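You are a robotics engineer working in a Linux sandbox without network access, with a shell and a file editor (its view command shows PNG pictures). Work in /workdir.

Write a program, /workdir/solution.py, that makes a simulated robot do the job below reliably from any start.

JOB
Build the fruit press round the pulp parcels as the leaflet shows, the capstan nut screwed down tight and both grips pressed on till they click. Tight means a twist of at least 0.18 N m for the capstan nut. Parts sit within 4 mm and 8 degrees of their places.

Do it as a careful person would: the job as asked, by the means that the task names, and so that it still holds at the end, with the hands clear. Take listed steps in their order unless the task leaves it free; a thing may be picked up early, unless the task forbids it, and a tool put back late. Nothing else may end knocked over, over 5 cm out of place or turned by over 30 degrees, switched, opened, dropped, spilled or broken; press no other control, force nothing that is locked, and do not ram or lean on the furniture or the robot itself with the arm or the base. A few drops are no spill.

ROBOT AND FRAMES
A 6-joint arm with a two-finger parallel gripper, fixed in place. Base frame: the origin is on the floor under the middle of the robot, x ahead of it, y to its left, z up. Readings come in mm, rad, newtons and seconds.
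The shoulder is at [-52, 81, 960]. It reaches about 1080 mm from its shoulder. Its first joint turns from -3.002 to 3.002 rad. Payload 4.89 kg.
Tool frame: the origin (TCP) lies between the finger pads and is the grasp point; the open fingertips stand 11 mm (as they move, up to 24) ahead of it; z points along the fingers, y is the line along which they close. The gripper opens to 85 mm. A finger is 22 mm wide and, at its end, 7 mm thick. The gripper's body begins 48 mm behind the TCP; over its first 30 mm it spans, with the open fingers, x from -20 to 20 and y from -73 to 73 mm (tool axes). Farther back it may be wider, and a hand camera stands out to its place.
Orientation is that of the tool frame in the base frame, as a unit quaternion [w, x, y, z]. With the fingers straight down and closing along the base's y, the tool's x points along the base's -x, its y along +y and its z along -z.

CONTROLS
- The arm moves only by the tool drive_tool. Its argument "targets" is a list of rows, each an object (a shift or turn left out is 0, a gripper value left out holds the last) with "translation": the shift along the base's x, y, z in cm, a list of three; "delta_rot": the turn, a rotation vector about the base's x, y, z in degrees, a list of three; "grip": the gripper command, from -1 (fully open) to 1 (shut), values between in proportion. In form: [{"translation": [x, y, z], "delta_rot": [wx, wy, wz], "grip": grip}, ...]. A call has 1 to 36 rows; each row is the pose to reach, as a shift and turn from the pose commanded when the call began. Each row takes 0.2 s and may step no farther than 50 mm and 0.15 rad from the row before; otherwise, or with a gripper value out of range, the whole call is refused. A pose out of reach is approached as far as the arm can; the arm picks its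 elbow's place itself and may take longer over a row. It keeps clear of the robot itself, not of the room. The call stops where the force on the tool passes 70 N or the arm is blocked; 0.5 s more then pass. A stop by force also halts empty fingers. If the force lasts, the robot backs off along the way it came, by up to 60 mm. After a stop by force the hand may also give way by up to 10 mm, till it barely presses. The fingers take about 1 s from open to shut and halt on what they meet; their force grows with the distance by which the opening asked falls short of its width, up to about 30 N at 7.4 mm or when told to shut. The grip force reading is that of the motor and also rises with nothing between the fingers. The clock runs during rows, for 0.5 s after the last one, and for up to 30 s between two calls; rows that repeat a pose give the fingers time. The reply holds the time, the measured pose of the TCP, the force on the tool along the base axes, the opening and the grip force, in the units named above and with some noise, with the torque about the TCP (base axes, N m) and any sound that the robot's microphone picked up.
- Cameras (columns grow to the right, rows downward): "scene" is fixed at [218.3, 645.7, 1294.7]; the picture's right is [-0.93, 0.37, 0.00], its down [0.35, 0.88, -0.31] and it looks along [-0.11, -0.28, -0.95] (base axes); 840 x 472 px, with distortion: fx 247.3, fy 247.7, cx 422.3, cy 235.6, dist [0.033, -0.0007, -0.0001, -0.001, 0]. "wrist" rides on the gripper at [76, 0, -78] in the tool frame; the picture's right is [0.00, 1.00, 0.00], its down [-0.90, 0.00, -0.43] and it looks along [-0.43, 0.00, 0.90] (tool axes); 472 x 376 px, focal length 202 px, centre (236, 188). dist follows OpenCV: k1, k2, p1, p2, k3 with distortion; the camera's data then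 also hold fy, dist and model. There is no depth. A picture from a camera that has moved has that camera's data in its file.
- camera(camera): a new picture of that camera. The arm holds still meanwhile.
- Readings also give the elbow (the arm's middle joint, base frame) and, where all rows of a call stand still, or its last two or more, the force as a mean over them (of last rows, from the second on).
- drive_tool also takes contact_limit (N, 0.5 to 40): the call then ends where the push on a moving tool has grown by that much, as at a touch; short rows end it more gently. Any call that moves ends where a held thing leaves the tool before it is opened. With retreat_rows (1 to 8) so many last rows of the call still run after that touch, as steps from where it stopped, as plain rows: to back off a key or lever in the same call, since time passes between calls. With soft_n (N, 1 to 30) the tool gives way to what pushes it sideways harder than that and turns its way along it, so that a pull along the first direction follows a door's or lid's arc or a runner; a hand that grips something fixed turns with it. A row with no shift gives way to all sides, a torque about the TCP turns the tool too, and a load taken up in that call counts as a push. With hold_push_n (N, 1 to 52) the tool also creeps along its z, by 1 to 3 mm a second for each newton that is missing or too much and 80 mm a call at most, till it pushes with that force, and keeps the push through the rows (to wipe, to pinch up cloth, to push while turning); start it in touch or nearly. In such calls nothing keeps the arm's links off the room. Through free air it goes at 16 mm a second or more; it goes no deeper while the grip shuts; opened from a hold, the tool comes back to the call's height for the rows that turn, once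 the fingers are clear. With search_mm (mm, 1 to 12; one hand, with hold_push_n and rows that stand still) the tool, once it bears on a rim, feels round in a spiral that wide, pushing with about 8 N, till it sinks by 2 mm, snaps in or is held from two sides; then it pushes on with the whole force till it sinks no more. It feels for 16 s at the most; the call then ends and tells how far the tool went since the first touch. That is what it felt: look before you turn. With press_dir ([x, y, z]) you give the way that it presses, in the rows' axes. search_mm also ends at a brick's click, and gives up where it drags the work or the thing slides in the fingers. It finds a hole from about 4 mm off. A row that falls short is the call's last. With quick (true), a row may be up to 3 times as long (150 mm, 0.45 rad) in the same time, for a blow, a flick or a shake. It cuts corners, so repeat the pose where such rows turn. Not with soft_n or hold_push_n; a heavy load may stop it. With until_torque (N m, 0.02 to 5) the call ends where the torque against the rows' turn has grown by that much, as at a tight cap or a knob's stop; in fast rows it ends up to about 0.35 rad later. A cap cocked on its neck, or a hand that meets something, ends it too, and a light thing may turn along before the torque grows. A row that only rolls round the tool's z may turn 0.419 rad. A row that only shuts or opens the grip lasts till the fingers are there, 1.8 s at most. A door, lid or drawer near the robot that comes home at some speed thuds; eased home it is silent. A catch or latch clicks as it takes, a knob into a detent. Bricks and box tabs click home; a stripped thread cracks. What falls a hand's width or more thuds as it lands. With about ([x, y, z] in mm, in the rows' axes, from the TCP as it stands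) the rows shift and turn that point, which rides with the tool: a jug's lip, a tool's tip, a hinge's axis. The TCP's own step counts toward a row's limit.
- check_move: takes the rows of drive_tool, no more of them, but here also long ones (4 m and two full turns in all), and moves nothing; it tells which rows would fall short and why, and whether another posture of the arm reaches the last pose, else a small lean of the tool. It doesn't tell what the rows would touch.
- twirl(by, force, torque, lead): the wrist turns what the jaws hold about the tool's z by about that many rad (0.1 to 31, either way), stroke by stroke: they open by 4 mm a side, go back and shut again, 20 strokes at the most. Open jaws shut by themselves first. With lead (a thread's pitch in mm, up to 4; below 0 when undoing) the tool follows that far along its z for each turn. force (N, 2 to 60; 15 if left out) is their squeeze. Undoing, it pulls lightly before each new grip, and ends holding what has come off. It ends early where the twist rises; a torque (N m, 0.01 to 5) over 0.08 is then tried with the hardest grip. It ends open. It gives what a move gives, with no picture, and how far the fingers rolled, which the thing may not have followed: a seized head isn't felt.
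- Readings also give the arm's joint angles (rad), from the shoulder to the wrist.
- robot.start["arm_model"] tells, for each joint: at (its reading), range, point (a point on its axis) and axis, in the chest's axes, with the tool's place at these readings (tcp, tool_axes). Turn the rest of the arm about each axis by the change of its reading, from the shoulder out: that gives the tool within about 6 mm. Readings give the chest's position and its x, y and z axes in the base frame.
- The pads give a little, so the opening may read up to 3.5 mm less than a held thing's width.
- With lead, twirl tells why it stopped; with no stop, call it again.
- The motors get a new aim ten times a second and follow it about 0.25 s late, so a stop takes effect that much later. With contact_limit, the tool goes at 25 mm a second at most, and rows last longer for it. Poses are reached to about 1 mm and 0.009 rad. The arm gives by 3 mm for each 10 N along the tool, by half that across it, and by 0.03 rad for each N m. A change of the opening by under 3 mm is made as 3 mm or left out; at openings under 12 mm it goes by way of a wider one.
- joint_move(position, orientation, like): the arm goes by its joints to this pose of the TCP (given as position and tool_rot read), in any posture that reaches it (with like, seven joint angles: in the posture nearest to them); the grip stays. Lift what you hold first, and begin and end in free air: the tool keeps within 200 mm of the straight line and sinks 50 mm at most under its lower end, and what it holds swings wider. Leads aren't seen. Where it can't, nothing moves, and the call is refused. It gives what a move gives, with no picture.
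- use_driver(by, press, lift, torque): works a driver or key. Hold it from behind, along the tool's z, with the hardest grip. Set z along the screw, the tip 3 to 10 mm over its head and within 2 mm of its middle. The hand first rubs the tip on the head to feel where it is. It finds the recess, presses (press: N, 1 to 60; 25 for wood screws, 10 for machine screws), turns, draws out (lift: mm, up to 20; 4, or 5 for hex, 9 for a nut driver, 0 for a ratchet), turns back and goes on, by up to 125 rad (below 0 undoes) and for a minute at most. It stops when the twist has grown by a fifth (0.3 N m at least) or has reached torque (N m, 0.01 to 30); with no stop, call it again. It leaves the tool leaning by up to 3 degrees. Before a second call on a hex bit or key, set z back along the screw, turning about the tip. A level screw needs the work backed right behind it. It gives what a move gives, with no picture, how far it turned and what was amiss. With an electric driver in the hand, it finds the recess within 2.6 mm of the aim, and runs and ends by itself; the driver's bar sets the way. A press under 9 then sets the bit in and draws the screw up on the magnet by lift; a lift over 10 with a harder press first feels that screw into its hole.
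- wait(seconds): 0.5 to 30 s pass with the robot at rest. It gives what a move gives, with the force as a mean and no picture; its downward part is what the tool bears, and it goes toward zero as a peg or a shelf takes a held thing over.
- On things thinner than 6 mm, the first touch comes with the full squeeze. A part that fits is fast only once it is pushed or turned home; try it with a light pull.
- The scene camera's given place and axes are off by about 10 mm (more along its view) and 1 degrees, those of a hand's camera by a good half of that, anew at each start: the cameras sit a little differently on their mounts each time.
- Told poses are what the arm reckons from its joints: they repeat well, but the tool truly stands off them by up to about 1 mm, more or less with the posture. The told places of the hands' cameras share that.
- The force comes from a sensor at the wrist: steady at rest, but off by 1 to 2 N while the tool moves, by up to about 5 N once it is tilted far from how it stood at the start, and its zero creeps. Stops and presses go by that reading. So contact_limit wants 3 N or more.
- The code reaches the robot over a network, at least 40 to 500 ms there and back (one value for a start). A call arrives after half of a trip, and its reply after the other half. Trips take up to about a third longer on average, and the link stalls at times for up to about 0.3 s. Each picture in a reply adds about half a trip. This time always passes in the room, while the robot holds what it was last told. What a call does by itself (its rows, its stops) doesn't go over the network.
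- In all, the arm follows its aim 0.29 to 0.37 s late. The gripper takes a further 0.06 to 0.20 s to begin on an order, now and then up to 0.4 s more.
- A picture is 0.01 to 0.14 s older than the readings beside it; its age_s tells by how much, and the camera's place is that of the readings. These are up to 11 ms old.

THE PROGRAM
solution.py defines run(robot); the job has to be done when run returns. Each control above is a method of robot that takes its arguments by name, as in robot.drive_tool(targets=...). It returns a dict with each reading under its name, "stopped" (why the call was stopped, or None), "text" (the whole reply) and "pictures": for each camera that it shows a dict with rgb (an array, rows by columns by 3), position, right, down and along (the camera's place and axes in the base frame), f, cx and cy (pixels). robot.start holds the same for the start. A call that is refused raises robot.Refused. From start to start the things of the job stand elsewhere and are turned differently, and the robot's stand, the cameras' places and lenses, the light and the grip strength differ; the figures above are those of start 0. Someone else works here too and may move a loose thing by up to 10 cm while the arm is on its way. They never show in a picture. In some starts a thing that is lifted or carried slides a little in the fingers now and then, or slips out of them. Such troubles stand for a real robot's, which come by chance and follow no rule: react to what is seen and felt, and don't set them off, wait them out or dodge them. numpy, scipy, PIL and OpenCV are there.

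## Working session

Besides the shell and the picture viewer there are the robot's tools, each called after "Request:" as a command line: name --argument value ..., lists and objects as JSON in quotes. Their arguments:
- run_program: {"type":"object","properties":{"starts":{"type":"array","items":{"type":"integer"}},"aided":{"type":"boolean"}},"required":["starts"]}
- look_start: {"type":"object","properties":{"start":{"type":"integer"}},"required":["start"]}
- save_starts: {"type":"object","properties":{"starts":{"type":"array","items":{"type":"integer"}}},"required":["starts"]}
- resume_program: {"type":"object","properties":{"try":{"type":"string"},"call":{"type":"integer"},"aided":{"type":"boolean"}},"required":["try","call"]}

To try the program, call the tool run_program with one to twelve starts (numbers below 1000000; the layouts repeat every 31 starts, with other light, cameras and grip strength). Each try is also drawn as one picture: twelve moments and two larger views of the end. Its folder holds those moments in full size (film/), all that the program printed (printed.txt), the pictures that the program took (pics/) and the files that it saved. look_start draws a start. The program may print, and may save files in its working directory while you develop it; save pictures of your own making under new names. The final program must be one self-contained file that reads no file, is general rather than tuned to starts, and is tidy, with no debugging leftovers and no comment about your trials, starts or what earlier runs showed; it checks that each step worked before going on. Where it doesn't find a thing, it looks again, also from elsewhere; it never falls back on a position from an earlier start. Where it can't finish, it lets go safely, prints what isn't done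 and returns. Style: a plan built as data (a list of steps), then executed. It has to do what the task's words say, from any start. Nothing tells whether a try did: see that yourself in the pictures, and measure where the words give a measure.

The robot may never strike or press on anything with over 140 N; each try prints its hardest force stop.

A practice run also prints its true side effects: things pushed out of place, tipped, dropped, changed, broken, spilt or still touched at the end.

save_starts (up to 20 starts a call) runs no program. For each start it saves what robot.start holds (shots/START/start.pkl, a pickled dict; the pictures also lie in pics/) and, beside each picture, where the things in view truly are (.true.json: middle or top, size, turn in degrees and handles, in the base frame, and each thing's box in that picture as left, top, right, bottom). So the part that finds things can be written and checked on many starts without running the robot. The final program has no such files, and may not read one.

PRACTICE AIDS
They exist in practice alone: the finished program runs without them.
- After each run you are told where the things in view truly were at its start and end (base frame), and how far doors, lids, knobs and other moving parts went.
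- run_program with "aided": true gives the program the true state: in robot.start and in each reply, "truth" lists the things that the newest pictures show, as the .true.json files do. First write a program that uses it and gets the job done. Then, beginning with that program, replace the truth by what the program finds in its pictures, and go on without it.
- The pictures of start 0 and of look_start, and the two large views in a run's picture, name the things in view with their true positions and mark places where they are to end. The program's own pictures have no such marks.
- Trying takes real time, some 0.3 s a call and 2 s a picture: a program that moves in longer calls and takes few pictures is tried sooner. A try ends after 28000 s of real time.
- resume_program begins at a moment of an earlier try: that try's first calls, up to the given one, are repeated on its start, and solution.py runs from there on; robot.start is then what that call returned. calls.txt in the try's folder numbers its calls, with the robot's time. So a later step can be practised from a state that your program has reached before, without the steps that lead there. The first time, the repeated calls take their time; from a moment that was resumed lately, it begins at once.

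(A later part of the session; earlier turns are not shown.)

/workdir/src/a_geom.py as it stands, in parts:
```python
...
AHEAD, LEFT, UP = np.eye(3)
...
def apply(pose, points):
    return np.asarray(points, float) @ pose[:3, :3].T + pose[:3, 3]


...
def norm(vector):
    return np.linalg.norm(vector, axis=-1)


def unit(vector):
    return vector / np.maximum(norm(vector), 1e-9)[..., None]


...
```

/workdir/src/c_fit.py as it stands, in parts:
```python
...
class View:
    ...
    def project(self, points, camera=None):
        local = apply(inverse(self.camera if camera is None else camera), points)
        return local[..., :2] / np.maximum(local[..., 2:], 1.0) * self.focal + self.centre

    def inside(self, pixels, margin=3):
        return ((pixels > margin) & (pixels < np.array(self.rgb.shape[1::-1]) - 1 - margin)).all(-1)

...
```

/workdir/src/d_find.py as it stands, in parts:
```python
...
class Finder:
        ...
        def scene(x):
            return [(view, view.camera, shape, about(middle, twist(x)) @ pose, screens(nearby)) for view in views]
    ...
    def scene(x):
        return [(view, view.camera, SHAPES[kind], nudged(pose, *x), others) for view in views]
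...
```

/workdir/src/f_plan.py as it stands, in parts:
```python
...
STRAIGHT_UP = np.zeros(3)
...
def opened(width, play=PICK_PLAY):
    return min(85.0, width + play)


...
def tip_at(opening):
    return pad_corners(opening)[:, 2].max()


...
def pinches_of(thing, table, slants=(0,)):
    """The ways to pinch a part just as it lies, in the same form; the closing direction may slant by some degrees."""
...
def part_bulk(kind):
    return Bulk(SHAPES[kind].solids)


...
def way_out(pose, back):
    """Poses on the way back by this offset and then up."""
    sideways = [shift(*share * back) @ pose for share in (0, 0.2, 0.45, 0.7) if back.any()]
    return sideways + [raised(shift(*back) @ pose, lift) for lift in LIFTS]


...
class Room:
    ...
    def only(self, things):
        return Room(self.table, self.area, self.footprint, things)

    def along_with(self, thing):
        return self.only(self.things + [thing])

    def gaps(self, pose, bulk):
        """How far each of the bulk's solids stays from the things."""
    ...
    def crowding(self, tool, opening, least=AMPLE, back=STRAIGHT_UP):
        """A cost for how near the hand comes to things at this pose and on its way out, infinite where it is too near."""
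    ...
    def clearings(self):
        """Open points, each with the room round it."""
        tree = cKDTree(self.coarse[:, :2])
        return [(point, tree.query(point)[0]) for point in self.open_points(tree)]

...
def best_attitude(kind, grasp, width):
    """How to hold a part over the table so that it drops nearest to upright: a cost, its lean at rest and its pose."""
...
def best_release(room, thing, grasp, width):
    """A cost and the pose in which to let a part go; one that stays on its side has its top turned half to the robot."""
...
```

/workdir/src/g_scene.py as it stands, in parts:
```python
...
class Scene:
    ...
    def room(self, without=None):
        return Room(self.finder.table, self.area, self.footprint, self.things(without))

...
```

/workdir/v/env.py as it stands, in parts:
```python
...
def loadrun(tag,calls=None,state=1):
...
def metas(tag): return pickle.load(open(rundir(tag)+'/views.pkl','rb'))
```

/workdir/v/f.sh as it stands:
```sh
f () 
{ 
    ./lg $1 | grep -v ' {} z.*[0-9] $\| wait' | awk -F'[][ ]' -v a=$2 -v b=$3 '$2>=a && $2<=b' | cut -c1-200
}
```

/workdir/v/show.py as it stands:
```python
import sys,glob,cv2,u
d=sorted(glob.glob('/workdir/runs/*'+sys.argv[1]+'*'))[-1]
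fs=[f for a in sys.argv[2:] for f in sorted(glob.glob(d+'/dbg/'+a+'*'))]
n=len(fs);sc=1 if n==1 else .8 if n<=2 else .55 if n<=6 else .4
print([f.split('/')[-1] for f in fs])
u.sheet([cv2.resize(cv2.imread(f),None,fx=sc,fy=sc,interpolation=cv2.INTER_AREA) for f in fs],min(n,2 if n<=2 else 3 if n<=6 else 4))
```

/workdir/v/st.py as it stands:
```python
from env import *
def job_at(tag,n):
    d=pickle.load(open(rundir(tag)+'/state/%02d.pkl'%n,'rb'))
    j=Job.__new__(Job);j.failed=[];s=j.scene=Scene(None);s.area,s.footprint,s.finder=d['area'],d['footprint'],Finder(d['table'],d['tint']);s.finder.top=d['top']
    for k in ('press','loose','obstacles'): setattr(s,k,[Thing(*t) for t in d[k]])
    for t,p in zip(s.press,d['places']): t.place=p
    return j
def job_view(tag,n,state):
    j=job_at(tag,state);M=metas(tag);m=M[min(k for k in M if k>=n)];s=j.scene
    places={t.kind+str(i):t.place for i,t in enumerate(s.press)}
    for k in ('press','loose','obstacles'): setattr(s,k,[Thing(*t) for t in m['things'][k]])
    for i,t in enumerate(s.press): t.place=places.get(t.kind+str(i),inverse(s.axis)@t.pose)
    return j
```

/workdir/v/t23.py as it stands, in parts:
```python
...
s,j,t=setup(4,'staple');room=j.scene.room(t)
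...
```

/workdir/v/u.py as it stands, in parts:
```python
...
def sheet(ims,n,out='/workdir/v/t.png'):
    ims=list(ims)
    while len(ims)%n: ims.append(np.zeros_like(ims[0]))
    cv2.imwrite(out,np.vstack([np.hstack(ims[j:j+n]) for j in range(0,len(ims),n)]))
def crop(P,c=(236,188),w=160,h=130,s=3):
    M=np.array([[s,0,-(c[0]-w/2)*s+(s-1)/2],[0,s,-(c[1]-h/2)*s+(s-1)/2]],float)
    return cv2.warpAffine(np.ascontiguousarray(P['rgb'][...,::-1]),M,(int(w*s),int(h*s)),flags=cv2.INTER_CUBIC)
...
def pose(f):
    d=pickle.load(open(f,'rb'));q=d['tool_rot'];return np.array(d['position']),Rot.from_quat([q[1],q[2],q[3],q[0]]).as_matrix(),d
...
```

Request:
run_program --starts '[1,2,6,13,9,0]' --aided true

```text
start 1: the program ran to its end; ended at 621 s after 249 calls; force stops 0; side effects: none; picture: runs/035_start1/film.png
truly, at the start (base frame, mm): fruit press pan middle [763.0, 103.0, 846.0], turned -96.0 degrees; drain disc middle [618.0, 305.0, 758.0], turned -95.0 degrees; pulp parcel middle [752.0, 285.0, 769.0], turned -102.0 degrees; basket half middle [557.0, 485.0, 782.0], turned -100.0 degrees; locking staple middle [555.0, -313.0, 769.0], turned -94.0 degrees; pressing board middle [551.0, -74.0, 757.0], turned -100.0 degrees; pressing block middle [654.0, -319.0, 752.0], turned 9.0 degrees; pulp parcel middle [861.0, 372.0, 769.0], turned -63.0 degrees; basket half middle [744.0, 602.0, 782.0], turned -57.0 degrees; locking staple middle [553.0, -352.0, 769.0], turned -94.0 degrees; pressing board middle [675.0, -143.0, 757.0], turned 100.0 degrees; pressing block middle [775.0, -92.0, 752.0], turned 157.0 degrees; pressure plate middle [876.0, -249.0, 749.0], turned 13.0 degrees; capstan nut middle [811.0, -396.0, 754.0],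 turned -154.0 degrees; wooden grip middle [615.0, -468.0, 752.0], turned 85.0 degrees; wooden grip middle [542.0, 145.0, 752.0], turned 114.0 degrees
truly, at the end (base frame, mm): fruit press pan middle [763.0, 103.0, 846.0], turned -96.0 degrees; drain disc middle [616.0, 208.0, 758.0], turned -169.0 degrees; pulp parcel middle [752.0, 285.0, 769.0], turned -102.0 degrees; basket half middle [557.0, 485.0, 782.0], turned -100.0 degrees; locking staple middle [555.0, -313.0, 769.0], turned -94.0 degrees; pressing board middle [551.0, -74.0, 757.0], turned -100.0 degrees; pressing block middle [654.0, -319.0, 752.0], turned 9.0 degrees; pulp parcel middle [861.0, 372.0, 769.0], turned -63.0 degrees; basket half middle [744.0, 602.0, 782.0], turned -57.0 degrees; locking staple middle [553.0, -352.0, 769.0], turned -94.0 degrees; pressing board middle [675.0, -143.0, 757.0], turned 100.0 degrees; pressing block middle [775.0, -92.0, 752.0], turned 157.0 degrees; pressure plate middle [876.0, -249.0, 749.0], turned 13.0 degrees; capstan nut middle [811.0, -396.0, 754.0], turned -154.0 degrees; wooden grip middle [615.0, -468.0, 752.0], turned 85.0 degrees; wooden grip middle [542.0, 145.0, 752.0], turned 114.0 degrees
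The press is built.

start 2: the program ran to its end; ended at 530 s after 238 calls; force stops 0; side effects: none; picture: runs/035_start2/film.png
truly, at the start (base frame, mm): fruit press pan middle [701.0, 162.0, 846.0], turned -103.0 degrees; drain disc middle [642.0, 400.0, 758.0], turned -77.0 degrees; pulp parcel middle [882.0, 635.0, 769.0], turned 3.0 degrees; basket half middle [678.0, 612.0, 782.0], turned 76.0 degrees; locking staple middle [602.0, -268.0, 769.0], turned -123.0 degrees; pressing board middle [601.0, -51.0, 757.0], turned -58.0 degrees; pressing block middle [639.0, -176.0, 752.0], turned 97.0 degrees; pulp parcel middle [867.0, 376.0, 769.0], turned -177.0 degrees; basket half middle [818.0, 454.0, 782.0], turned 3.0 degrees; locking staple middle [580.0, -301.0, 769.0], turned -123.0 degrees; pressing board middle [711.0, -44.0, 757.0], turned -80.0 degrees; pressing block middle [849.0, -81.0, 752.0], turned -177.0 degrees; pressure plate middle [968.0, -177.0, 749.0], turned -114.0 degrees; capstan nut middle [892.0, -302.0, 754.0], turned 8.0 degrees; wooden grip middle [840.0, -221.0, 752.0], turned 69.0 degrees; wooden grip middle [892.0, 22.0, 752.0], turned -108.0 degrees
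truly, at the end (base frame, mm): fruit press pan middle [701.0, 162.0, 846.0], turned -103.0 degrees; drain disc middle [642.0, 400.0, 758.0], turned -77.0 degrees; pulp parcel middle [882.0, 635.0, 769.0], turned 3.0 degrees; basket half middle [678.0, 612.0, 782.0], turned 76.0 degrees; locking staple middle [600.0, -269.0, 769.0], turned -121.0 degrees; pressing board middle [601.0, -51.0, 757.0], turned -58.0 degrees; pressing block middle [639.0, -176.0, 752.0], turned 97.0 degrees; pulp parcel middle [867.0, 376.0, 769.0], turned -177.0 degrees; basket half middle [818.0, 454.0, 782.0], turned 3.0 degrees; locking staple middle [579.0, -303.0, 769.0], turned -121.0 degrees; pressing board middle [696.0, -44.0, 757.0], turned -86.0 degrees; pressing block middle [878.0, -71.0, 752.0], turned -170.0 degrees; pressure plate middle [747.0, -70.0, 749.0], turned 158.0 degrees; capstan nut middle [651.0, -248.0, 754.0], turned 158.0 degrees; wooden grip middle [840.0, -221.0, 752.0], turned 69.0 degrees; wooden grip middle [892.0, 22.0, 752.0], turned -108.0 degrees
The press is built.

start 6: the program crashed; ended at 212 s after 81 calls; force stops 0; side effects: none; picture: runs/035_start6/film.png
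truly, at the start (base frame, mm): fruit press pan middle [641.0, -373.0, 846.0], turned -141.0 degrees; drain disc middle [667.0, -118.0, 758.0], turned -130.0 degrees; pulp parcel middle [748.0, -220.0, 769.0], turned -139.0 degrees; basket half middle [887.0, 87.0, 782.0], turned -117.0 degrees; locking staple middle [277.0, -552.0, 769.0], turned -133.0 degrees; pressing board middle [396.0, -396.0, 757.0], turned -135.0 degrees; pressing block middle [382.0, -611.0, 752.0], turned -133.0 degrees; pulp parcel middle [891.0, -239.0, 769.0], turned -139.0 degrees; basket half middle [1010.0, -91.0, 782.0], turned 95.0 degrees; locking staple middle [250.0, -582.0, 769.0], turned -133.0 degrees; pressing board middle [509.0, -557.0, 757.0], turned -158.0 degrees; pressing block middle [565.0, -644.0, 752.0], turned 158.0 degrees; pressure plate middle [514.0, -760.0, 749.0], turned 160.0 degrees; capstan nut middle [172.0, -636.0, 754.0], turned -54.0 degrees; wooden grip middle [545.0, -224.0, 752.0], turned 166.0 degrees; wooden grip middle [359.0, -497.0, 752.0], turned 179.0 degrees
truly, at the end (base frame, mm): fruit press pan middle [641.0, -373.0, 846.0], turned -141.0 degrees; pulp parcel middle [748.0, -220.0, 769.0], turned -139.0 degrees; locking staple middle [277.0, -552.0, 769.0], turned -133.0 degrees; pressing board middle [396.0, -396.0, 757.0], turned -135.0 degrees; pressing block middle [374.0, -619.0, 752.0], turned -145.0 degrees; locking staple middle [250.0, -582.0, 769.0], turned -133.0 degrees; pressing board middle [422.0, -556.0, 757.0], turned 36.0 degrees; pressing block middle [564.0, -649.0, 752.0], turned 159.0 degrees; pressure plate middle [514.0, -760.0, 749.0], turned 160.0 degrees; capstan nut middle [172.0, -636.0, 754.0],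 turned -54.0 degrees; wooden grip middle [359.0, -497.0, 752.0], turned 179.0 degrees; staple block middle [264.0, -567.0, 750.0], turned -133.0 degrees; leaflet middle [842.0, -611.0, 873.0], turned -135.0 degrees
Traceback (most recent call last):
  File "solution.py", line 2368, in run
    _run(R); _log('end real %.0f cpu %.0f' % (time.time() - t0, time.process_time()))
    ~~~~^^^
  File "solution.py", line 2207, in run
    job.persist(action, *arguments)
    ~~~~~~~~~~~^^^^^^^^^^^^^^^^^^^^
  File "solution.py", line 1793, in persist
    action(self, *arguments)
    ~~~~~~^^^^^^^^^^^^^^^^^^
  File "solution.py", line 2362, in f
    _log('=====', i, name, 'real %.0f cpu %.0f' % (time.time() - t0, time.process_time())); action(job, *a)
                                                                                            ~~~~~~^^^^^^^^^
  File "solution.py", line 2259, in _drills
    for a in DRILLS[key]: _drill(job, *a)
                          ~~~~~~^^^^^^^^^
  File "solution.py", line 2250, in _drill
    move = job.choose_move(kind); moves += 1
  File "solution.py", line 2299, in g
    pre = after(None, None, *a, **k); r = f(*a, **k); after(r, [pre], *a, **k); return r
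                                          ~^^^^^^^^^
  File "solution.py", line 1880, in choose_move
    for move in self.ways_to_fit(kind):
                ~~~~~~~~~~~~~~~~^^^^^^
  File "solution.py", line 1838, in ways_to_fit
    places = sorted(self.free_places(kind), key=lambda place: -distance_out(place[:3, 3]))
                    ~~~~~~~~~~~~~~~~^^^^^^
  File "solution.py", line 1825, in free_places
    places = [self.scene.frame(SEATS[kind].carrier) @ place for place in SEATS[kind].places]
              ~~~~~~~~~~~~~~~~^^^^^^^^^^^^^^^^^^^^^
  File "solution.py", line 1519, in frame
    return mean_pose([thing.pose @ inverse(thing.place) for thing in self.on_press(carrier)])
  File "solution.py", line 87, in mean_pose
    changes = inverse(poses[0]) @ np.array(poses)
                      ~~~~~^^^
IndexError: list index out of range

start 13: the program ran to its end; ended at 734 s after 334 calls; force stops 0; side effects: none; picture: runs/035_start13/film.png
truly, at the start (base frame, mm): fruit press pan middle [697.0, 81.0, 846.0], turned 97.0 degrees; drain disc middle [562.0, 291.0, 758.0], turned -8.0 degrees; pulp parcel middle [493.0, 128.0, 769.0], turned 77.0 degrees; basket half middle [535.0, 514.0, 782.0], turned 140.0 degrees; locking staple middle [492.0, -269.0, 769.0], turned -76.0 degrees; pressing board middle [494.0, -160.0, 757.0], turned 167.0 degrees; pressing block middle [763.0, -164.0, 752.0], turned 56.0 degrees; pulp parcel middle [730.0, 281.0, 769.0], turned 45.0 degrees; basket half middle [794.0, 498.0, 782.0], turned 27.0 degrees; locking staple middle [501.0, -307.0, 769.0], turned -76.0 degrees; pressing board middle [862.0, -328.0, 757.0], turned -167.0 degrees; pressing block middle [499.0, 11.0, 752.0], turned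 -159.0 degrees; pressure plate middle [602.0, -529.0, 749.0], turned -40.0 degrees; capstan nut middle [591.0, -233.0, 754.0], turned -92.0 degrees; wooden grip middle [631.0, -115.0, 752.0], turned 173.0 degrees; wooden grip middle [677.0, -272.0, 752.0], turned 34.0 degrees
truly, at the end (base frame, mm): 
The press is built.

start 9: the program crashed; ended at 180 s after 88 calls; force stops 0; side effects: none; picture: runs/035_start9/film.png
truly, at the start (base frame, mm): fruit press pan middle [624.0, 45.0, 846.0], turned -178.0 degrees; drain disc middle [563.0, 380.0, 758.0], turned -90.0 degrees; pulp parcel middle [463.0, 71.0, 769.0], turned 89.0 degrees; basket half middle [637.0, 545.0, 782.0], turned -23.0 degrees; locking staple middle [572.0, -306.0, 769.0], turned -128.0 degrees; pressing board middle [500.0, -161.0, 757.0], turned 3.0 degrees; pressing block middle [747.0, -138.0, 752.0], turned 172.0 degrees; pulp parcel middle [728.0, 254.0, 769.0], turned 24.0 degrees; basket half middle [728.0, 387.0, 782.0], turned -179.0 degrees; locking staple middle [547.0, -337.0, 769.0], turned -128.0 degrees; pressing board middle [606.0, -174.0, 757.0], turned -94.0 degrees; pressing block middle [783.0, 48.0, 752.0], turned -176.0 degrees; pressure plate middle [841.0, -264.0, 749.0], turned -5.0 degrees; capstan nut middle [693.0, -295.0, 754.0], turned 72.0 degrees; wooden grip middle [457.0, -283.0, 752.0], turned 23.0 degrees; wooden grip middle [842.0, -180.0, 752.0], turned 32.0 degrees
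truly, at the end (base frame, mm): fruit press pan middle [624.0, 45.0, 846.0], turned -178.0 degrees; drain disc middle [563.0, 380.0, 758.0], turned -90.0 degrees; pulp parcel middle [463.0, 71.0, 769.0], turned 89.0 degrees; basket half middle [637.0, 545.0, 782.0], turned -23.0 degrees; pressing board middle [500.0, -161.0, 757.0], turned 3.0 degrees; pressing block middle [747.0, -138.0, 752.0], turned 172.0 degrees; pulp parcel middle [728.0, 254.0, 769.0], turned 24.0 degrees; basket half middle [728.0, 387.0, 782.0], turned -179.0 degrees; pressing board middle [606.0, -174.0, 757.0], turned -94.0 degrees; pressing block middle [783.0, 48.0, 752.0], turned -176.0 degrees; pressure plate middle [841.0, -264.0, 749.0], turned -5.0 degrees; capstan nut middle [693.0, -295.0, 754.0], turned 72.0 degrees; wooden grip middle [457.0, -283.0, 752.0], turned 23.0 degrees; wooden grip middle [531.0, 230.0, 761.0], turned -132.0 degrees
Traceback (most recent call last):
  File "solution.py", line 2368, in run
    _run(R); _log('end real %.0f cpu %.0f' % (time.time() - t0, time.process_time()))
    ~~~~^^^
  File "solution.py", line 2207, in run
    job.persist(action, *arguments)
    ~~~~~~~~~~~^^^^^^^^^^^^^^^^^^^^
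  File "solution.py", line 1793, in persist
    action(self, *arguments)
    ~~~~~~^^^^^^^^^^^^^^^^^^
  File "solution.py", line 2362, in f
    _log('=====', i, name, 'real %.0f cpu %.0f' % (time.time() - t0, time.process_time())); action(job, *a)
                                                                                            ~~~~~~^^^^^^^^^
  File "solution.py", line 2259, in _drills
    for a in DRILLS[key]: _drill(job, *a)
                          ~~~~~~^^^^^^^^^
  File "solution.py", line 2250, in _drill
    move = job.choose_move(kind); moves += 1
  File "solution.py", line 2299, in g
    pre = after(None, None, *a, **k); r = f(*a, **k); after(r, [pre], *a, **k); return r
                                          ~^^^^^^^^^
  File "solution.py", line 1880, in choose_move
    for move in self.ways_to_fit(kind):
                ~~~~~~~~~~~~~~~~^^^^^^
  File "solution.py", line 1838, in ways_to_fit
    places = sorted(self.free_places(kind), key=lambda place: -distance_out(place[:3, 3]))
                    ~~~~~~~~~~~~~~~~^^^^^^
  File "solution.py", line 1825, in free_places
    places = [self.scene.frame(SEATS[kind].carrier) @ place for place in SEATS[kind].places]
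              ~~~~~~~~~~~~~~~~^^^^^^^^^^^^^^^^^^^^^
  File "solution.py", line 1519, in frame
    return mean_pose([thing.pose @ inverse(thing.place) for thing in self.on_press(carrier)])
  File "solution.py", line 87, in mean_pose
    changes = inverse(poses[0]) @ np.array(poses)
                      ~~~~~^^^
IndexError: list index out of range

start 0: the program ran to its end; ended at 1088 s after 312 calls; force stops 0; side effects: none; picture: runs/035_start0/film.png
truly, at the start (base frame, mm): fruit press pan middle [566.0, 495.0, 846.0], turned -45.0 degrees; drain disc middle [273.0, 569.0, 758.0], turned -111.0 degrees; pulp parcel middle [429.0, 605.0, 769.0], turned -71.0 degrees; basket half middle [154.0, 732.0, 782.0], turned 150.0 degrees; locking staple middle [793.0, 204.0, 769.0], turned -11.0 degrees; pressing board middle [537.0, 287.0, 757.0], turned -56.0 degrees; pressing block middle [644.0, 633.0, 752.0], turned -121.0 degrees; pulp parcel middle [452.0, 754.0, 769.0], turned 139.0 degrees; basket half middle [311.0, 751.0, 782.0], turned -57.0 degrees; locking staple middle [832.0, 196.0, 769.0], turned -11.0 degrees; pressing board middle [825.0, 452.0, 757.0], turned 43.0 degrees; pressing block middle [755.0, 83.0, 752.0], turned -165.0 degrees; pressure plate middle [869.0, 336.0, 749.0], turned 69.0 degrees; capstan nut middle [910.0, 42.0, 754.0], turned 149.0 degrees; wooden grip middle [754.0, 279.0, 752.0], turned 161.0 degrees; wooden grip middle [680.0, 408.0, 752.0], turned -105.0 degrees
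truly, at the end (base frame, mm): fruit press pan middle [566.0, 495.0, 846.0], turned -45.0 degrees; drain disc middle [273.0, 569.0, 758.0], turned -111.0 degrees; pulp parcel middle [429.0, 605.0, 769.0], turned -71.0 degrees; basket half middle [266.0, 780.0, 773.0], turned -129.0 degrees; locking staple middle [793.0, 204.0, 769.0], turned -11.0 degrees; pressing board middle [537.0, 287.0, 757.0], turned -56.0 degrees; pressing block middle [644.0, 633.0, 752.0], turned -121.0 degrees; pulp parcel middle [452.0, 754.0, 769.0], turned 139.0 degrees; basket half middle [367.0, 791.0, 782.0], turned -118.0 degrees; locking staple middle [832.0, 196.0, 769.0], turned -11.0 degrees; pressing board middle [825.0, 452.0, 757.0], turned 43.0 degrees; pressing block middle [755.0, 83.0, 752.0], turned -165.0 degrees; pressure plate middle [869.0, 336.0, 749.0], turned 69.0 degrees; capstan nut middle [910.0, 42.0, 754.0], turned 149.0 degrees; wooden grip middle [711.0, 238.0, 751.0], turned 104.0 degrees; wooden grip middle [720.0, 281.0, 751.0], turned 122.0 degrees
The press is built.
```

```bash
cd /workdir; for s in 1 2; do echo "== $s"; v/tr 035_start$s 0 200 | cut -c1-150; done
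```

```text
== 1
[37] DRILL disc stands after 0
[54] fallen disc score 0.37 lean 154 bottom 92.4 at [794 85 854] up [ 0.2 -0.4 -0.9]
[60] fallen disc score 0.00 lean 0 bottom 0.0 at [ 0 0 758] up [0 0 1]
[82] fallen disc score 0.29 lean 111 bottom 43.5 at [678 21 833] up [-0.9 -0.1 -0.4]
[88] fallen disc score 0.00 lean 0 bottom 0.0 at [ 0 0 758] up [0 0 1]
[94] fallen disc score 0.26 lean 63 bottom 0.0 at [766 -87 800] up [-0.9 0 0.5]
[100] fallen disc score 0.27 lean 149 bottom 16.6 at [769 520 778] up [ 0.2 0.5 -0.9]
[106] fallen disc score 0.32 lean 122 bottom 147.7 at [773 107 929] up [ 0.8 -0.3 -0.5]
[112] fallen disc score 0.28 lean 92 bottom 0.0 at [684 195 798] up [-0.4 0.9 -0 ]
[118] fallen disc score 0.00 lean 0 bottom 0.0 at [ 0 0 758] up [0 0 1]
[124] fallen disc score 0.00 lean 0 bottom 0.0 at [ 0 0 758] up [0 0 1]
[130] fallen disc score 0.30 lean 126 bottom 155.0 at [758 115 934] up [ 0.8 -0.2 -0.6]
[136] fallen disc score 0.00 lean 0 bottom 0.0 at [ 0 0 758] up [0 0 1]
[142] fallen disc score 0.00 lean 0 bottom 0.0 at [ 0 0 758] up [0 0 1]
[142] !!!!! Trouble a disc was not found
[148] fallen disc score 0.52 lean 153 bottom 56.6 at [881 62 818] up [ 0.5 0 -0.9]
[154] fallen disc score 0.00 lean 0 bottom 0.0 at [ 0 0 758] up [0 0 1]
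[176] fallen disc score 0.36 lean 152 bottom 55.5 at [678 -14 817] up [-0 -0.5 -0.9]
[182] fallen disc score 0.00 lean 0 bottom 0.0 at [ 0 0 758] up [0 0 1]
[188] fallen disc score 0.33 lean 140 bottom 7.2 at [772 -50 773] up [ 0.2 0.6 -0.8]
[194] fallen disc score 0.00 lean 0 bottom 0.0 at [ 0 0 758] up [0 0 1]
[200] fallen disc score 0.00 lean 0 bottom 0.0 at [ 0 0 758] up [0 0 1]
[206] fallen disc score 0.26 lean 148 bottom 15.5 at [771 521 777] up [ 0.2 0.5 -0.9]
[212] fallen disc score 0.34 lean 120 bottom 143.3 at [776 107 926] up [ 0.8 -0.2 -0.5]
[218] fallen disc score 0.00 lean 0 bottom 0.0 at [ 0 0 758] up [0 0 1]
[224] fallen disc score 0.39 lean 84 bottom 74.9 at [816 127 875] up [-0.4 0.9 0.1]
[230] fallen disc score 0.00 lean 0 bottom 0.0 at [ 0 0 758] up [0 0 1]
[236] fallen disc score 0.00 lean 0 bottom 0.0 at [ 0 0 758] up [0 0 1]
[242] fallen disc score 0.29 lean 126 bottom 153.0 at [761 113 932] up [ 0.8 -0.2 -0.6]
[248] fallen disc score 0.00 lean 0 bottom 0.0 at [ 0 0 758] up [0 0 1]
[248] !!!!! Trouble a disc was not found
== 2
[45] DRILL plate stands after 0
[63] fallen plate score 1.11 lean 180 bottom 0.0 at [ 762 -176 749] up [ 0 0 -1]
[63] move plate lean 180 cost 20.1 tilt 54 cam high w 80 -> [ 765 -169 779] tilt 66 lean 60 at [ 762 -176 749] r 724
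[63] DRILL plate up [0.01, 0.0, -1.0] tip [-8 14 7] pointing [0.41, -0.7, 0.58] to up [-0.4, 0.76, 0.51] drop 3
[69] SLIP
[69] !!!!! Setback the plate did not come up with the hand
[78] fallen plate score 1.10 lean 180 bottom 0.0 at [ 763 -177 748] up [ 0 -0 -1]
[78] move plate lean 180 cost 20.3 tilt 54 cam high w 80 -> [ 764 -169 777] tilt 66 lean 60 at [ 763 -177 748] r 724
[78] DRILL plate up [0.0, -0.0, -1.0] tip [-0 17 7] pointing [-0.0, -0.81, 0.58] to up [0.0, 0.87, 0.5] drop 2
[84] SLIP
[84] !!!!! Setback the plate did not come up with the hand
[93] fallen plate score 1.04 lean 180 bottom 0.0 at [ 767 -147 748] up [ 0 0 -1]
[93] move plate lean 180 cost 23.4 tilt 45 cam low w 80 -> [ 767 -169 777] tilt 71 lean 64 at [ 767 -147 748] r 722
[93] DRILL plate up [0.0, 0.0, -1.0] tip [-15 9 8] pointing [0.61, -0.35, 0.71] to up [-0.8, 0.4, 0.44] drop -0
[99] SLIP
[99] !!!!! Setback the plate did not come up with the hand
[108] fallen plate score 1.00 lean 179 bottom 0.0 at [ 790 -135 749] up [ 0 -0 -1]
[108] move plate lean 179 cost 23.7 tilt 53 cam high w 80 -> [ 765 -169 776] tilt 65 lean 62 at [ 790 -135 749] r 742
[108] DRILL plate up [0.01, -0.01, -1.0] tip [-0 17 7] pointing [-0.0, -0.8, 0.6] to up [-0.05, 0.88, 0.47] drop 0
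[116] SLIP
[125] fallen plate score 0.98 lean 179 bottom 0.0 at [ 796 -119 749] up [ 0 0 -1]
[125] move plate lean 179 cost 20.4 tilt 60 cam high w 80 -> [ 759 -160 775] tilt 62 lean 59 at [ 796 -119 749] r 746
[125] DRILL plate up [0.02, 0.0, -1.0] tip [-14 8 6] pointing [0.74, -0.43, 0.52] to up [-0.75, 0.42, 0.51] drop -0
[131] SLIP
[131] !!!!! Setback the plate did not come up with the hand
[140] fallen plate score 0.98 lean 179 bottom 0.0 at [ 805 -111 749] up [-0 0 -1]
[140] move plate lean 179 cost 21.7 tilt 56 cam high w 80 -> [ 760 -164 776] tilt 64 lean 61 at [ 805 -111 749] r 753
[140] DRILL plate up [-0.01, 0.02, -1.0] tip [ -8 -14 6] pointing [0.41, 0.71, 0.57] to up [-0.4, -0.78, 0.49] drop -0
[146] SLIP
[146] !!!!! Setback the plate did not come up with the hand
[155] fallen plate score 0.99 lean 180 bottom 0.0 at [818 -83 749] up [-0 -0 -1]
[155] move plate lean 180 cost 22.0 tilt 54 cam high w 80 -> [ 765 -169 777] tilt 65 lean 61 at [818 -83 749] r 762
[155] DRILL plate up [-0.01, -0.0, -1.0] tip [ 8 -14 7] pointing [-0.4, 0.7, 0.59] to up [0.38, -0.79, 0.48] drop 1
[163] SLIP
[172] fallen plate score 0.94 lean 179 bottom 0.0 at [820 -70 749] up [ 0 -0 -1]
[172] move plate lean 179 cost 24.9 tilt 39 cam high w 80 -> [ 764 -170 780] tilt 67 lean 76 at [820 -70 749] r 764
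[172] DRILL plate up [0.02, -0.0, -1.0] tip [-16 9 9] pointing [0.53, -0.31, 0.79] to up [-0.87, 0.42, 0.25] drop 0
[180] SLIP
[189] fallen plate score 1.03 lean 180 bottom 0.0 at [747 -70 749] up [ 0 0 -1]
[189] DRILL nut stands after 0
[191] !!!!! Setback the nut was not where it had been
[199] fallen nut score 0.96 lean 0 bottom 0.0 at [ 878 -377 753] up [0 0 1]
[199] DRILL nut stands after 0
[216] fallen nut score 0.93 lean 90 bottom 0.0 at [ 760 -150 754] up [-0 -1 0]
[216] move nut lean 90 cost 19.0 tilt 37 cam high w 28 -> [ 730 -273 800] tilt 57 lean 66 at [ 760 -150 754] r 716
[216] DRILL nut up [-0.01, -1.0, 0.0] tip [-5 6 14] pointing [-0.6, 0.8, -0.0] to up [0.91, 0.0, 0.41] drop 0
[237] fallen nut score 0.99 lean 0 bottom 0.0 at [ 651 -248 753] up [0 0 1]
[237] DRILL nut stands after 1
```

```bash
cd /workdir; for s in 6 13 9 0; do echo "== $s"; v/tr 035_start$s 0 200 | cut -c1-130 | grep -v "fallen.*score 0.[0-3]"| sed 's/ cam \(high\|low\)//; s/ at \[.*\] r/ r/'; done; . v/f.sh; f 035_start2 63 70;  f 035_start2 110 117
```

```text
== 6
[47] DRILL board stands after 0
[64] fallen board score 1.17 lean 0 bottom 0.0 at [ 536 -555 756] up [0 0 1]
[64] DRILL board stands after 0
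[81] fallen board score 1.20 lean 132 bottom 0.0 at [ 422 -555 756] up [-0 -0.7 -0.7]
== 13
[37] DRILL nut stands after 0
[55] fallen nut score 1.03 lean 0 bottom 0.0 at [ 637 -309 753] up [-0 0 1]
[61] fallen nut score 1.01 lean 0 bottom 0.0 at [ 638 -309 753] up [0 0 1]
[61] DRILL nut stands after 0
[78] fallen nut score 0.99 lean 89 bottom 0.0 at [ 584 -360 754] up [-0 1 0]
[78] move nut lean 89 cost 17.7 tilt 35 w 28 -> [ 591 -388 800] tilt 59 lean 66 r 635
[78] DRILL nut up [-0.0, 1.0, 0.02] tip [ 5 -6 14] pointing [0.57, -0.82, 0.0] to up [-0.91, 0.0, 0.41] drop 0
[99] fallen nut score 1.00 lean 0 bottom 0.0 at [ 616 -273 753] up [ 0 -0 1]
[105] fallen nut score 1.01 lean 0 bottom 0.0 at [ 616 -274 753] up [-0 -0 1]
[105] DRILL nut stands after 1
[122] fallen nut score 0.99 lean 89 bottom 0.0 at [ 594 -355 754] up [-0 1 0]
[122] move nut lean 89 cost 17.9 tilt 33 w 28 -> [ 591 -388 800] tilt 60 lean 66 r 641
[122] DRILL nut up [-0.01, 1.0, 0.02] tip [ 5 -6 14] pointing [0.55, -0.83, 0.0] to up [-0.91, 0.0, 0.41] drop 0
[143] fallen nut score 0.91 lean 108 bottom 0.0 at [ 565 -322 758] up [ 0.2 0.9 -0.3]
[143] move nut lean 108 cost 19.2 tilt 28 w 28 -> [ 605 -371 800] tilt 62 lean 66 r 599
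[143] DRILL nut up [0.16, 0.94, -0.31] tip [-7 -4 14] pointing [-0.52, -0.86, 0.0] to up [0.91, 0.0, 0.41] drop 0
[164] fallen nut score 1.00 lean 90 bottom 0.0 at [ 510 -376 754] up [-0 1 0]
[164] move nut lean 90 cost 18.4 tilt 34 w 28 -> [ 605 -371 800] tilt 60 lean 66 r 587
[164] DRILL nut up [-0.0, 1.0, 0.01] tip [-5 -6 14] pointing [-0.55, -0.83, 0.0] to up [0.91, 0.0, 0.41] drop 0
[185] fallen nut score 1.04 lean 0 bottom 0.0 at [ 538 -331 753] up [0 0 1]
[185] DRILL nut stands after 3
[185] DRILL plate stands after 0
[202] fallen plate score 1.19 lean 180 bottom 0.0 at [ 666 -405 748] up [-0 -0 -1]
[202] move plate lean 180 cost 18.1 tilt 57 w 80 -> [ 576 -432 776] tilt 63 lean 60 r 729
[202] DRILL plate up [-0.0, -0.0, -1.0] tip [-8 14 6] pointing [0.42, -0.73, 0.55] to up [-0.4, 0.76, 0.51] drop 0
[221] fallen plate score 1.19 lean 0 bottom 0.0 at [ 567 -424 748] up [0 0 1]
[221] DRILL plate stands after 1
[238] fallen plate score 1.17 lean 180 bottom 0.0 at [ 674 -394 748] up [-0 0 -1]
[238] move plate lean 180 cost 20.8 tilt 49 w 80 -> [ 634 -430 778] tilt 65 lean 66 r 730
[238] DRILL plate up [-0.01, 0.0, -1.0] tip [ 0 17 7] pointing [0.0, -0.75, 0.66] to up [0.0, 0.91, 0.41] drop 0
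[257] fallen plate score 1.20 lean 0 bottom 0.0 at [ 612 -425 748] up [-0 0 1]
[257] DRILL plate stands after 1
[274] fallen plate score 1.22 lean 180 bottom 0.0 at [ 632 -401 748] up [ 0 -0 -1]
[274] move plate lean 180 cost 17.7 tilt 60 w 80 -> [ 635 -431 775] tilt 64 lean 57 r 699
[274] DRILL plate up [0.0, -0.01, -1.0] tip [-0 16 6] pointing [-0.0, -0.86, 0.51] to up [0.0, 0.84, 0.54] drop 0
[282] SLIP
[291] fallen plate score 1.11 lean 180 bottom 0.0 at [ 642 -440 748] up [-0 -0 -1]
[291] move plate lean 180 cost 19.7 tilt 50 w 80 -> [ 607 -465 777] tilt 66 lean 64 r 730
[291] DRILL plate up [-0.0, -0.0, -1.0] tip [-15 -9 7] pointing [0.67, 0.38, 0.64] to up [-0.81, -0.39, 0.44] drop 0
[299] SLIP
[308] fallen plate score 1.18 lean 0 bottom 0.0 at [ 581 -420 748] up [0 0 1]
[308] DRILL plate stands after 2
[325] fallen plate score 1.18 lean 180 bottom 0.0 at [ 661 -407 748] up [-0 0 -1]
[325] move plate lean 180 cost 17.9 tilt 58 w 80 -> [ 576 -432 775] tilt 64 lean 58 r 726
[325] DRILL plate up [-0.0, 0.0, -1.0] tip [ 8 -14 6] pointing [-0.43, 0.74, 0.53] to up [0.43, -0.73, 0.53] drop 0
[331] SLIP
[331] !!!!! Setback the plate did not come up with the hand
== 9
[37] DRILL grip stands after 0
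[54] fallen grip score 1.01 lean 0 bottom 0.0 at [594 198 751] up [0 1 0.1]
[54] DRILL grip stands after 0
[71] fallen grip score 0.95 lean 0 bottom 0.0 at [587 169 751] up [-0 1 0.1]
[71] DRILL grip stands after 0
[88] fallen grip score 1.02 lean 85 bottom 0.0 at [531 230 761] up [0 0 1]
== 0
[37] DRILL half stands after 0
[54] fallen half score 1.17 lean 90 bottom 0.0 at [253 791 775] up [-0.1 -1 -0 ]
[60] fallen half score 1.25 lean 90 bottom 0.0 at [253 790 775] up [-0.1 -1 -0 ]
[60] move half lean 90 cost 56.6 tilt 41 PUSH r 813
[74] fallen half score 1.20 lean 90 bottom 0.0 at [265 780 775] up [-0.1 -1 -0 ]
[74] move half lean 90 cost 55.4 tilt 48 PUSH r 807
[88] fallen half score 1.21 lean 90 bottom 0.0 at [265 780 775] up [-0.1 -1 -0 ]
[88] move half lean 90 cost 55.4 tilt 48 PUSH r 807
[102] fallen half score 1.21 lean 90 bottom 0.0 at [266 781 775] up [-0.1 -1 -0 ]
[102] move half lean 90 cost 55.5 tilt 48 PUSH r 807
[116] fallen half score 1.20 lean 90 bottom 0.0 at [265 781 775] up [-0.1 -1 -0 ]
[116] move half lean 90 cost 55.4 tilt 48 PUSH r 807
[130] fallen half score 1.21 lean 90 bottom 0.0 at [265 781 775] up [-0.1 -1 -0 ]
[130] move half lean 90 cost 55.5 tilt 48 PUSH r 807
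[144] fallen half score 1.20 lean 90 bottom 0.0 at [265 780 775] up [-0.1 -1 -0 ]
[144] move half lean 90 cost 55.4 tilt 48 PUSH r 807
[158] fallen half score 1.21 lean 90 bottom 0.0 at [265 780 775] up [-0.1 -1 -0 ]
[158] move half lean 90 cost 55.4 tilt 48 PUSH r 807
[172] fallen half score 1.21 lean 90 bottom 0.0 at [265 780 775] up [-0.1 -1 -0 ]
[172] move half lean 90 cost 55.4 tilt 48 PUSH r 807
[186] fallen half score 1.20 lean 90 bottom 0.0 at [265 781 775] up [-0.1 -1 -0 ]
[186] DRILL grip stands after 0
[203] fallen grip score 1.06 lean 0 bottom 0.0 at [700 248 751] up [0 1 0.1]
[203] DRILL grip stands after 0
[220] fallen grip score 1.16 lean 0 bottom 0.0 at [766 319 751] up [0 1 0.1]
[226] fallen grip score 1.09 lean 0 bottom 0.0 at [765 318 751] up [0 1 0.1]
[226] DRILL grip stands after 0
[243] fallen grip score 1.13 lean 0 bottom 0.0 at [689 248 751] up [0 1 0.1]
[243] DRILL grip stands after 0
[260] fallen grip score 1.11 lean 0 bottom 0.0 at [439 457 751] up [-0 1 0.1]
[260] DRILL grip stands after 0
[277] fallen grip score 1.14 lean 0 bottom 0.0 at [733 230 751] up [-0 1 0.1]
[277] DRILL grip stands after 0
[294] fallen grip score 1.06 lean 0 bottom 0.0 at [727 204 751] up [-0 1 0.1]
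[294] DRILL grip stands after 0
[311] fallen grip score 1.12 lean 7 bottom 0.0 at [722 282 752] up [-0.1 1 0.1]
[311] DRILL grip stands after 0
[63 134s] fallen plate score 1.11 lean 180 bottom 0.0 at [762. -176. 749.] up [0. 0. -1.] cpu 2
[63 134s] seek plate -> None
[63 134s] move plate lean 180 cost 20.1 tilt 54 cam high w 80 back [0. 0. 0.] -> [765. -169. 779.] tilt 66 lean 60 at [762. -176. 749.] r 724 cpu 2.4
[63 134s] DRILL plate up [0.01, 0.0, -1.0] tip [-8. 14. 7.] pointing [0.41, -0.7, 0.58] to up [-0.4, 0.76, 0.51] drop 3
[65 142s] recheck plate True [-0.3 0.8 -0.7] [1.3 0.1 -0.] ag 0.81 at [762. -177. 749.]
[67 145s] {cl: 6.0} z 758.5 F [-1.7, -2.9, -0.6] T [0.29, -0.14, -0.14] op 85.2 0.0 
[69 149s] {cl: 18.0} z [757.7, -204.4, 784.3] F [-1.7, -2.4, -1.2] T [0.33, -0.17, -0.19] op 54.8 0.9 stopped in row 5: the held thing left the tool; the commanded pose is now the measured one
[69 149s] !!!!! Setback the plate did not come up with the hand
[110 244s] recheck plate True [-0.2 1. -0.6] [0.5 -0.2 -0.] ag 0.76 at [789. -135. 749.]
[112 248s] {cl: 6.0} z 758.7 F [-2.0, -2.6, -0.6] T [0.26, -0.2, -0.1] op 85.2 0.1 
[114 252s] {cl: 18.0} z 783.8 F [-1.8, -2.2, -1.9] T [0.2, -0.19, -0.2] op 67.2 23.8 
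[115 252s] held plate True [-3.4 0.3 10.5] [-2.6 -28.8 -5.1] ag 0.88 n 300 fits 31 op 67.2 Fz -1.9
[116 253s] {} z [779.0, -160.5, 789.0] F [-2.0, -2.4, -1.0] T [0.28, -0.22, -0.13] op 0.0 20.8 stopped in row 1: the held thing left the tool; the commanded pose is now the measured one
[116 253s] !!!!! Setback the arm was stopped: stopped in row 1: the held thing left the tool; the commanded pose is now the measured one
```

```bash
cd /workdir; . v/f.sh; f 035_start0 60 85 | cut -c1-220; cd v; python3 show.py 035_start0 060 062 074 076
```

```text
[60 161s] fallen half score 1.25 lean 90 bottom 0.0 at [253. 790. 775.] up [-0.1 -1. -0.] cpu 6
[60 161s] seek half -> None
[60 161s] move half lean 90 cost 56.6 tilt 41 cam low PUSH at [253. 790. 775.] r 813 cpu 87.9
[62 197s] recheck half True [0.5 1.3 -0.] [-0.3 -0.1 0.1] ag 0.90 at [253. 790. 773.]
[64 204s] {cl: 6.0} z 766.1 F [0.7, 1.5, 1.2] T [-0.19, 0.16, -0.16] op 0.0 17.4 
[65 208s] {cl: 6.0} z 766.3 F [0.7, 2.1, 0.6] T [-0.27, 0.12, -0.23] op 0.0 16.9 
[74 227s] fallen half score 1.20 lean 90 bottom 0.0 at [265. 780. 775.] up [-0.1 -1. -0.] cpu 8
[74 227s] seek half -> None
[74 227s] move half lean 90 cost 55.4 tilt 48 cam low PUSH at [265. 780. 775.] r 807 cpu 87.7
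[76 262s] recheck half True [1. 1.2 -0.3] [0. -0. 0.2] ag 0.79 at [265. 780. 773.]
[78 269s] {cl: 6.0} z 767.2 F [1.3, 1.9, 1.6] T [-0.26, 0.24, -0.07] op 0.0 21.5 
[79 273s] {cl: 6.0} z 767.5 F [1.0, 1.8, 1.0] T [-0.21, 0.16, -0.1] op 0.0 20.9 
['060_fallen.jpg', '062_recheck.jpg', '074_fallen.jpg', '076_recheck.jpg']
```

View /workdir/v/t.png

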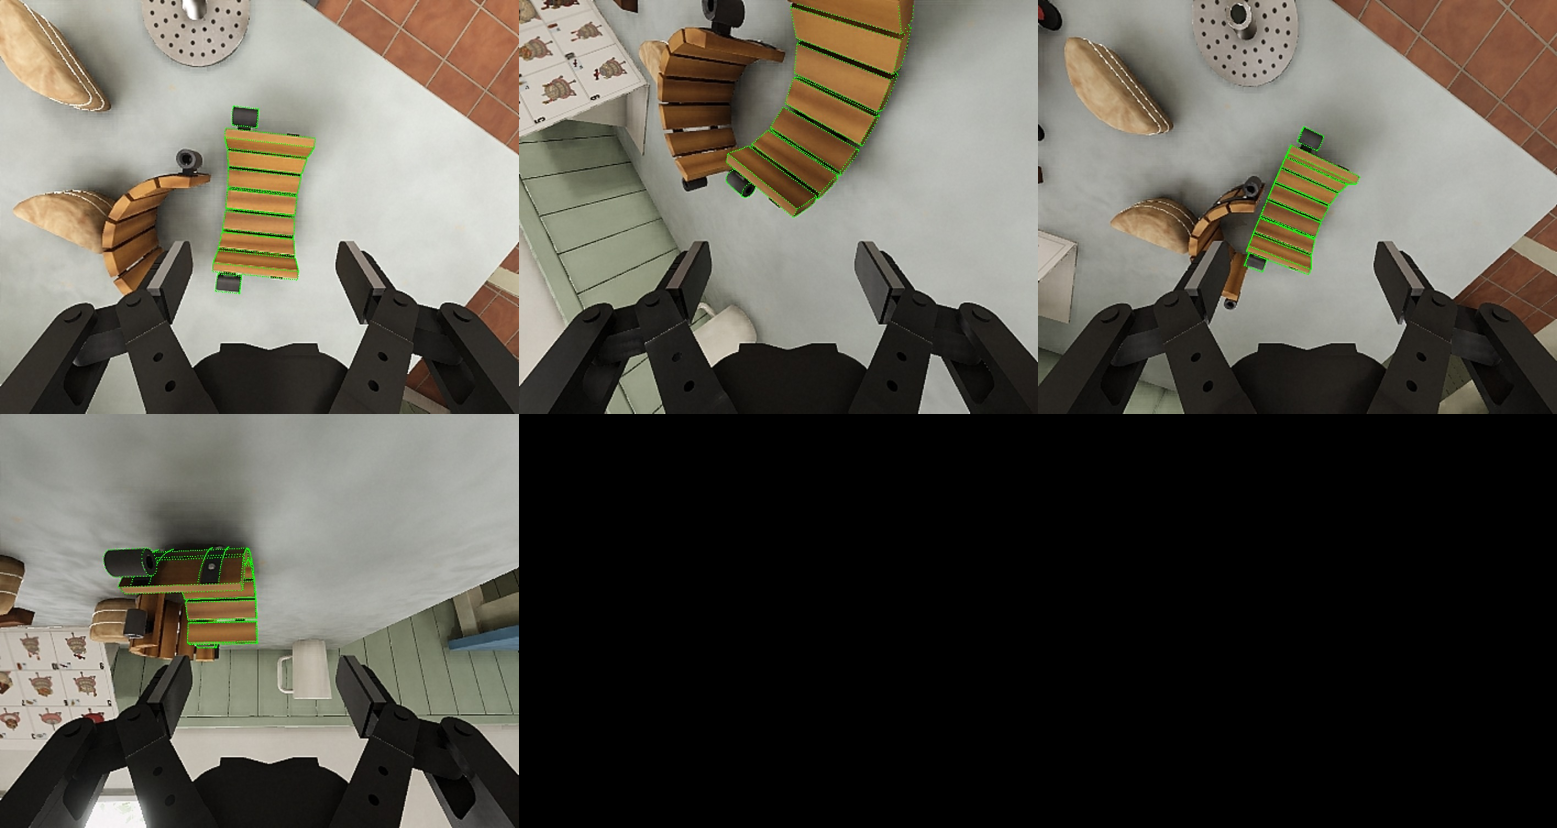

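```bash
cd /workdir/v; cat t23.py; cat > t25.py <<'E'
from st import *
import collections
def why(j,t,slants=(0,)):
    sc=j.scene;room=sc.room(t);crowded=room.along_with(t);C=collections.Counter()
    for cost,g,w in pinches_of(t,room.table,slants):
        tool=t.pose@g;key=(round(w),tuple(apply(g,(0,0,tip_at(w))).round(-1)//10))[:1]
        if best_attitude(t.kind,g,w)[0]==np.inf: C[key+('attitude',)]+=1;continue
        r='self' if all(room.only([t]).crowding(tool,opened(w),1.5,b)==np.inf for b in (STRAIGHT_UP,-45*tool[:3,2])) else 'crowded'
        for back in (STRAIGHT_UP, -45 * tool[:3, 2], 4 * UP - 90 * unit(tool[:3, 2] * (1, 1, 0))):
            if crowded.crowding(tool,opened(w),1.5,back)<np.inf:
                r='part stuck'
                if all(room.gaps(p,part_bulk(t.kind)).min()>-4 for p in way_out(t.pose,back)):
                    c,p=best_release(room,t,g,w);r='no release' if p is None else 'ok'
                break
        C[key+(r,)]+=1
    print(dict(C));print([(p.round(),round(f)) for p,f in room.clearings[:6]])
if __name__=='__main__':
    tag,n,kind=sys.argv[1],int(sys.argv[2]),sys.argv[3]
    M=metas(tag);m=M[min(k for k in M if k>=n)]
    j=job_view(tag,n,1);t=[t for t in j.scene.loose if t.kind==kind][-1];print(t.middle,t.lean)
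    why(j,t)
E
OMP_NUM_THREADS=1 python3 t25.py 035_start0 61 half
```

```text
from t21 import *
from collections import Counter
for a in sys.argv[1:]:
    kind,seed=a.split(':');s,j,t=setup(int(seed),kind);sc=j.scene;room=sc.room(t);crowded=room.along_with(t);C=Counter()
    for cost,g,w in pinches_of(t,740,(0,)+SLANTS):
        T=t.pose@g
        if best_attitude(kind,g,w)[0]==np.inf: C['att']+=1;continue
        for back in (STRAIGHT_UP,-45*T[:3,2],4*UP-90*unit(T[:3,2]*(1,1,0))):
            if not room.arm_is_clear(T): r='arm'
            elif room.only([t]).crowding(T,opened(w),1.5,back)==np.inf: r='self'
            elif room.only(sc.press+[t]).crowding(T,opened(w),1.5,back)==np.inf: r='press'
            elif crowded.crowding(T,opened(w),1.5,back)==np.inf: r='others'
            elif not all(room.gaps(p,part_bulk(kind)).min()>-4 for p in way_out(t.pose,back)): r='wayout'
            else: r='ok' if best_release(room,t,g,w)[1] is not None else 'release';C[r]+=1;break
            C[r]+=1
    print(a,C)
s,j,t=setup(4,'staple');room=j.scene.room(t)
for k in range(3):
    m=j.choose_move('staple');t.pose=rest('staple',m.target);print(t.middle.round(),t.pose[:3,2].round(1),j.scene.axis[:3,3].round())
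    targets=[p for pl in j.free_places('staple') for p in alike('staple',pl)];print([p[:3,3].round() for p in targets]);crowded=room.along_with(t)
    for cost,g,w in pinches_of(t,room.table):
        T=t.pose@g
        if g[2,2]<-.4: print('  ',g[:3,2].round(2),'camx',g[:3,0].round(1),'awk %.1f'%awkwardness(T),'crowd %.1f'%crowded.crowding(T,opened(w),1.5),['%.1f/%.1f'%(awkwardness(p@g),room.crowding(p@g,opened(w,8),SNUG)) for p in targets])
[252.70557533 790.05968623 774.60070821] 1.5714070118432764
{(10, 'part stuck'): 40, (10, 'self'): 149, (10, 'crowded'): 2}
[(array([661., 206.]), 102), (array([195., 697.]), 92), (array([383., 458.]), 96), (array([172., 732.]), 93), (array([654., 300.]), 81), (array([235., 704.]), 80)]
```

```bash
cd /workdir/v; cat > /tmp/p.py <<'E'
from env import *
V,st=loadrun('035_start1',range(40,56));print(list(V))
ims=[]
for n,v in V.items():
    c=v.project(np.array([616,208,765.]));ims.append(u.crop(dict(rgb=v.rgb),c,200,160,2.5))
V,st=loadrun('030_start3');ns=[n for n,v in V.items() if n>40 and v.inside(v.project(np.array([685,-253,762.])),60) and v.meta['held'] is None and norm(v.camera[:3,3]-(685,-253,762))<330];print(ns[:12])
for n in ns[1:4]:
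    v=V[n];c=v.project(np.array([685,-253,762.]));ims.append(u.crop(dict(rgb=v.rgb),c,200,160,2.5))
u.sheet(ims,3)
E
PYTHONPATH=. python3 /tmp/p.py; . /workdir/v/f.sh; cd ..; f 035_start13 204 212; f 035_start13 240 248
```

```text
[204 458s] recheck plate True [-0.3 -0.2 -0.1] [-0.3 0.3 0.] ag 0.95 at [666. -405. 749.]
[206 461s] {cl: 6.0} z 758.3 F [-4.3, -2.4, 0.0] T [0.24, -0.32, 0.3] op 85.1 0.1 
[208 465s] {cl: 18.0} z 783.0 F [-4.1, -2.2, -3.9] T [0.15, -0.26, 0.29] op 74.9 22.3 
[209 465s] held plate True [0.5 -0.4 -2.] [1.1 -24. 0.4] ag 0.88 n 266 fits 31 op 74.9 Fz -3.9
[211 471s] held plate True [-0. -0. 0.] [-0. 0.8 0.1] ag 0.93 n 235 fits 2 op 74.9 Fz -2.0
[240 538s] recheck plate True [-0.3 0.1 -0.5] [0.7 0.3 -0.2] ag 0.96 at [674. -394. 749.]
[242 541s] {cl: 6.0} z 758.9 F [-3.7, -1.8, 0.2] T [0.24, -0.33, 0.37] op 85.1 0.1 
[244 545s] {cl: 18.0} z 784.1 F [-4.0, -1.5, -3.2] T [0.2, -0.34, 0.35] op 79.0 24.7 
[245 545s] held plate True [-0. -0.3 -0.1] [0.2 -0.1 -0.9] ag 0.96 n 178 fits 2 op 79.0 Fz -3.2
[247 551s] held plate True [0. -0. 0.2] [-0. -0.4 -0.1] ag 0.97 n 177 fits 2 op 79.0 Fz -2.8Traceback (most recent call last):
  File "/tmp/p.py", line 1, in <module>
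    from env import *
  File "/workdir/v/env.py", line 1, in <module>
    import glob,pickle,sys,time,u
  File "/workdir/v/u.py", line 1, in <module>
    import pickle,cv2,numpy as np
ModuleNotFoundError: No module named 'cv2'
```

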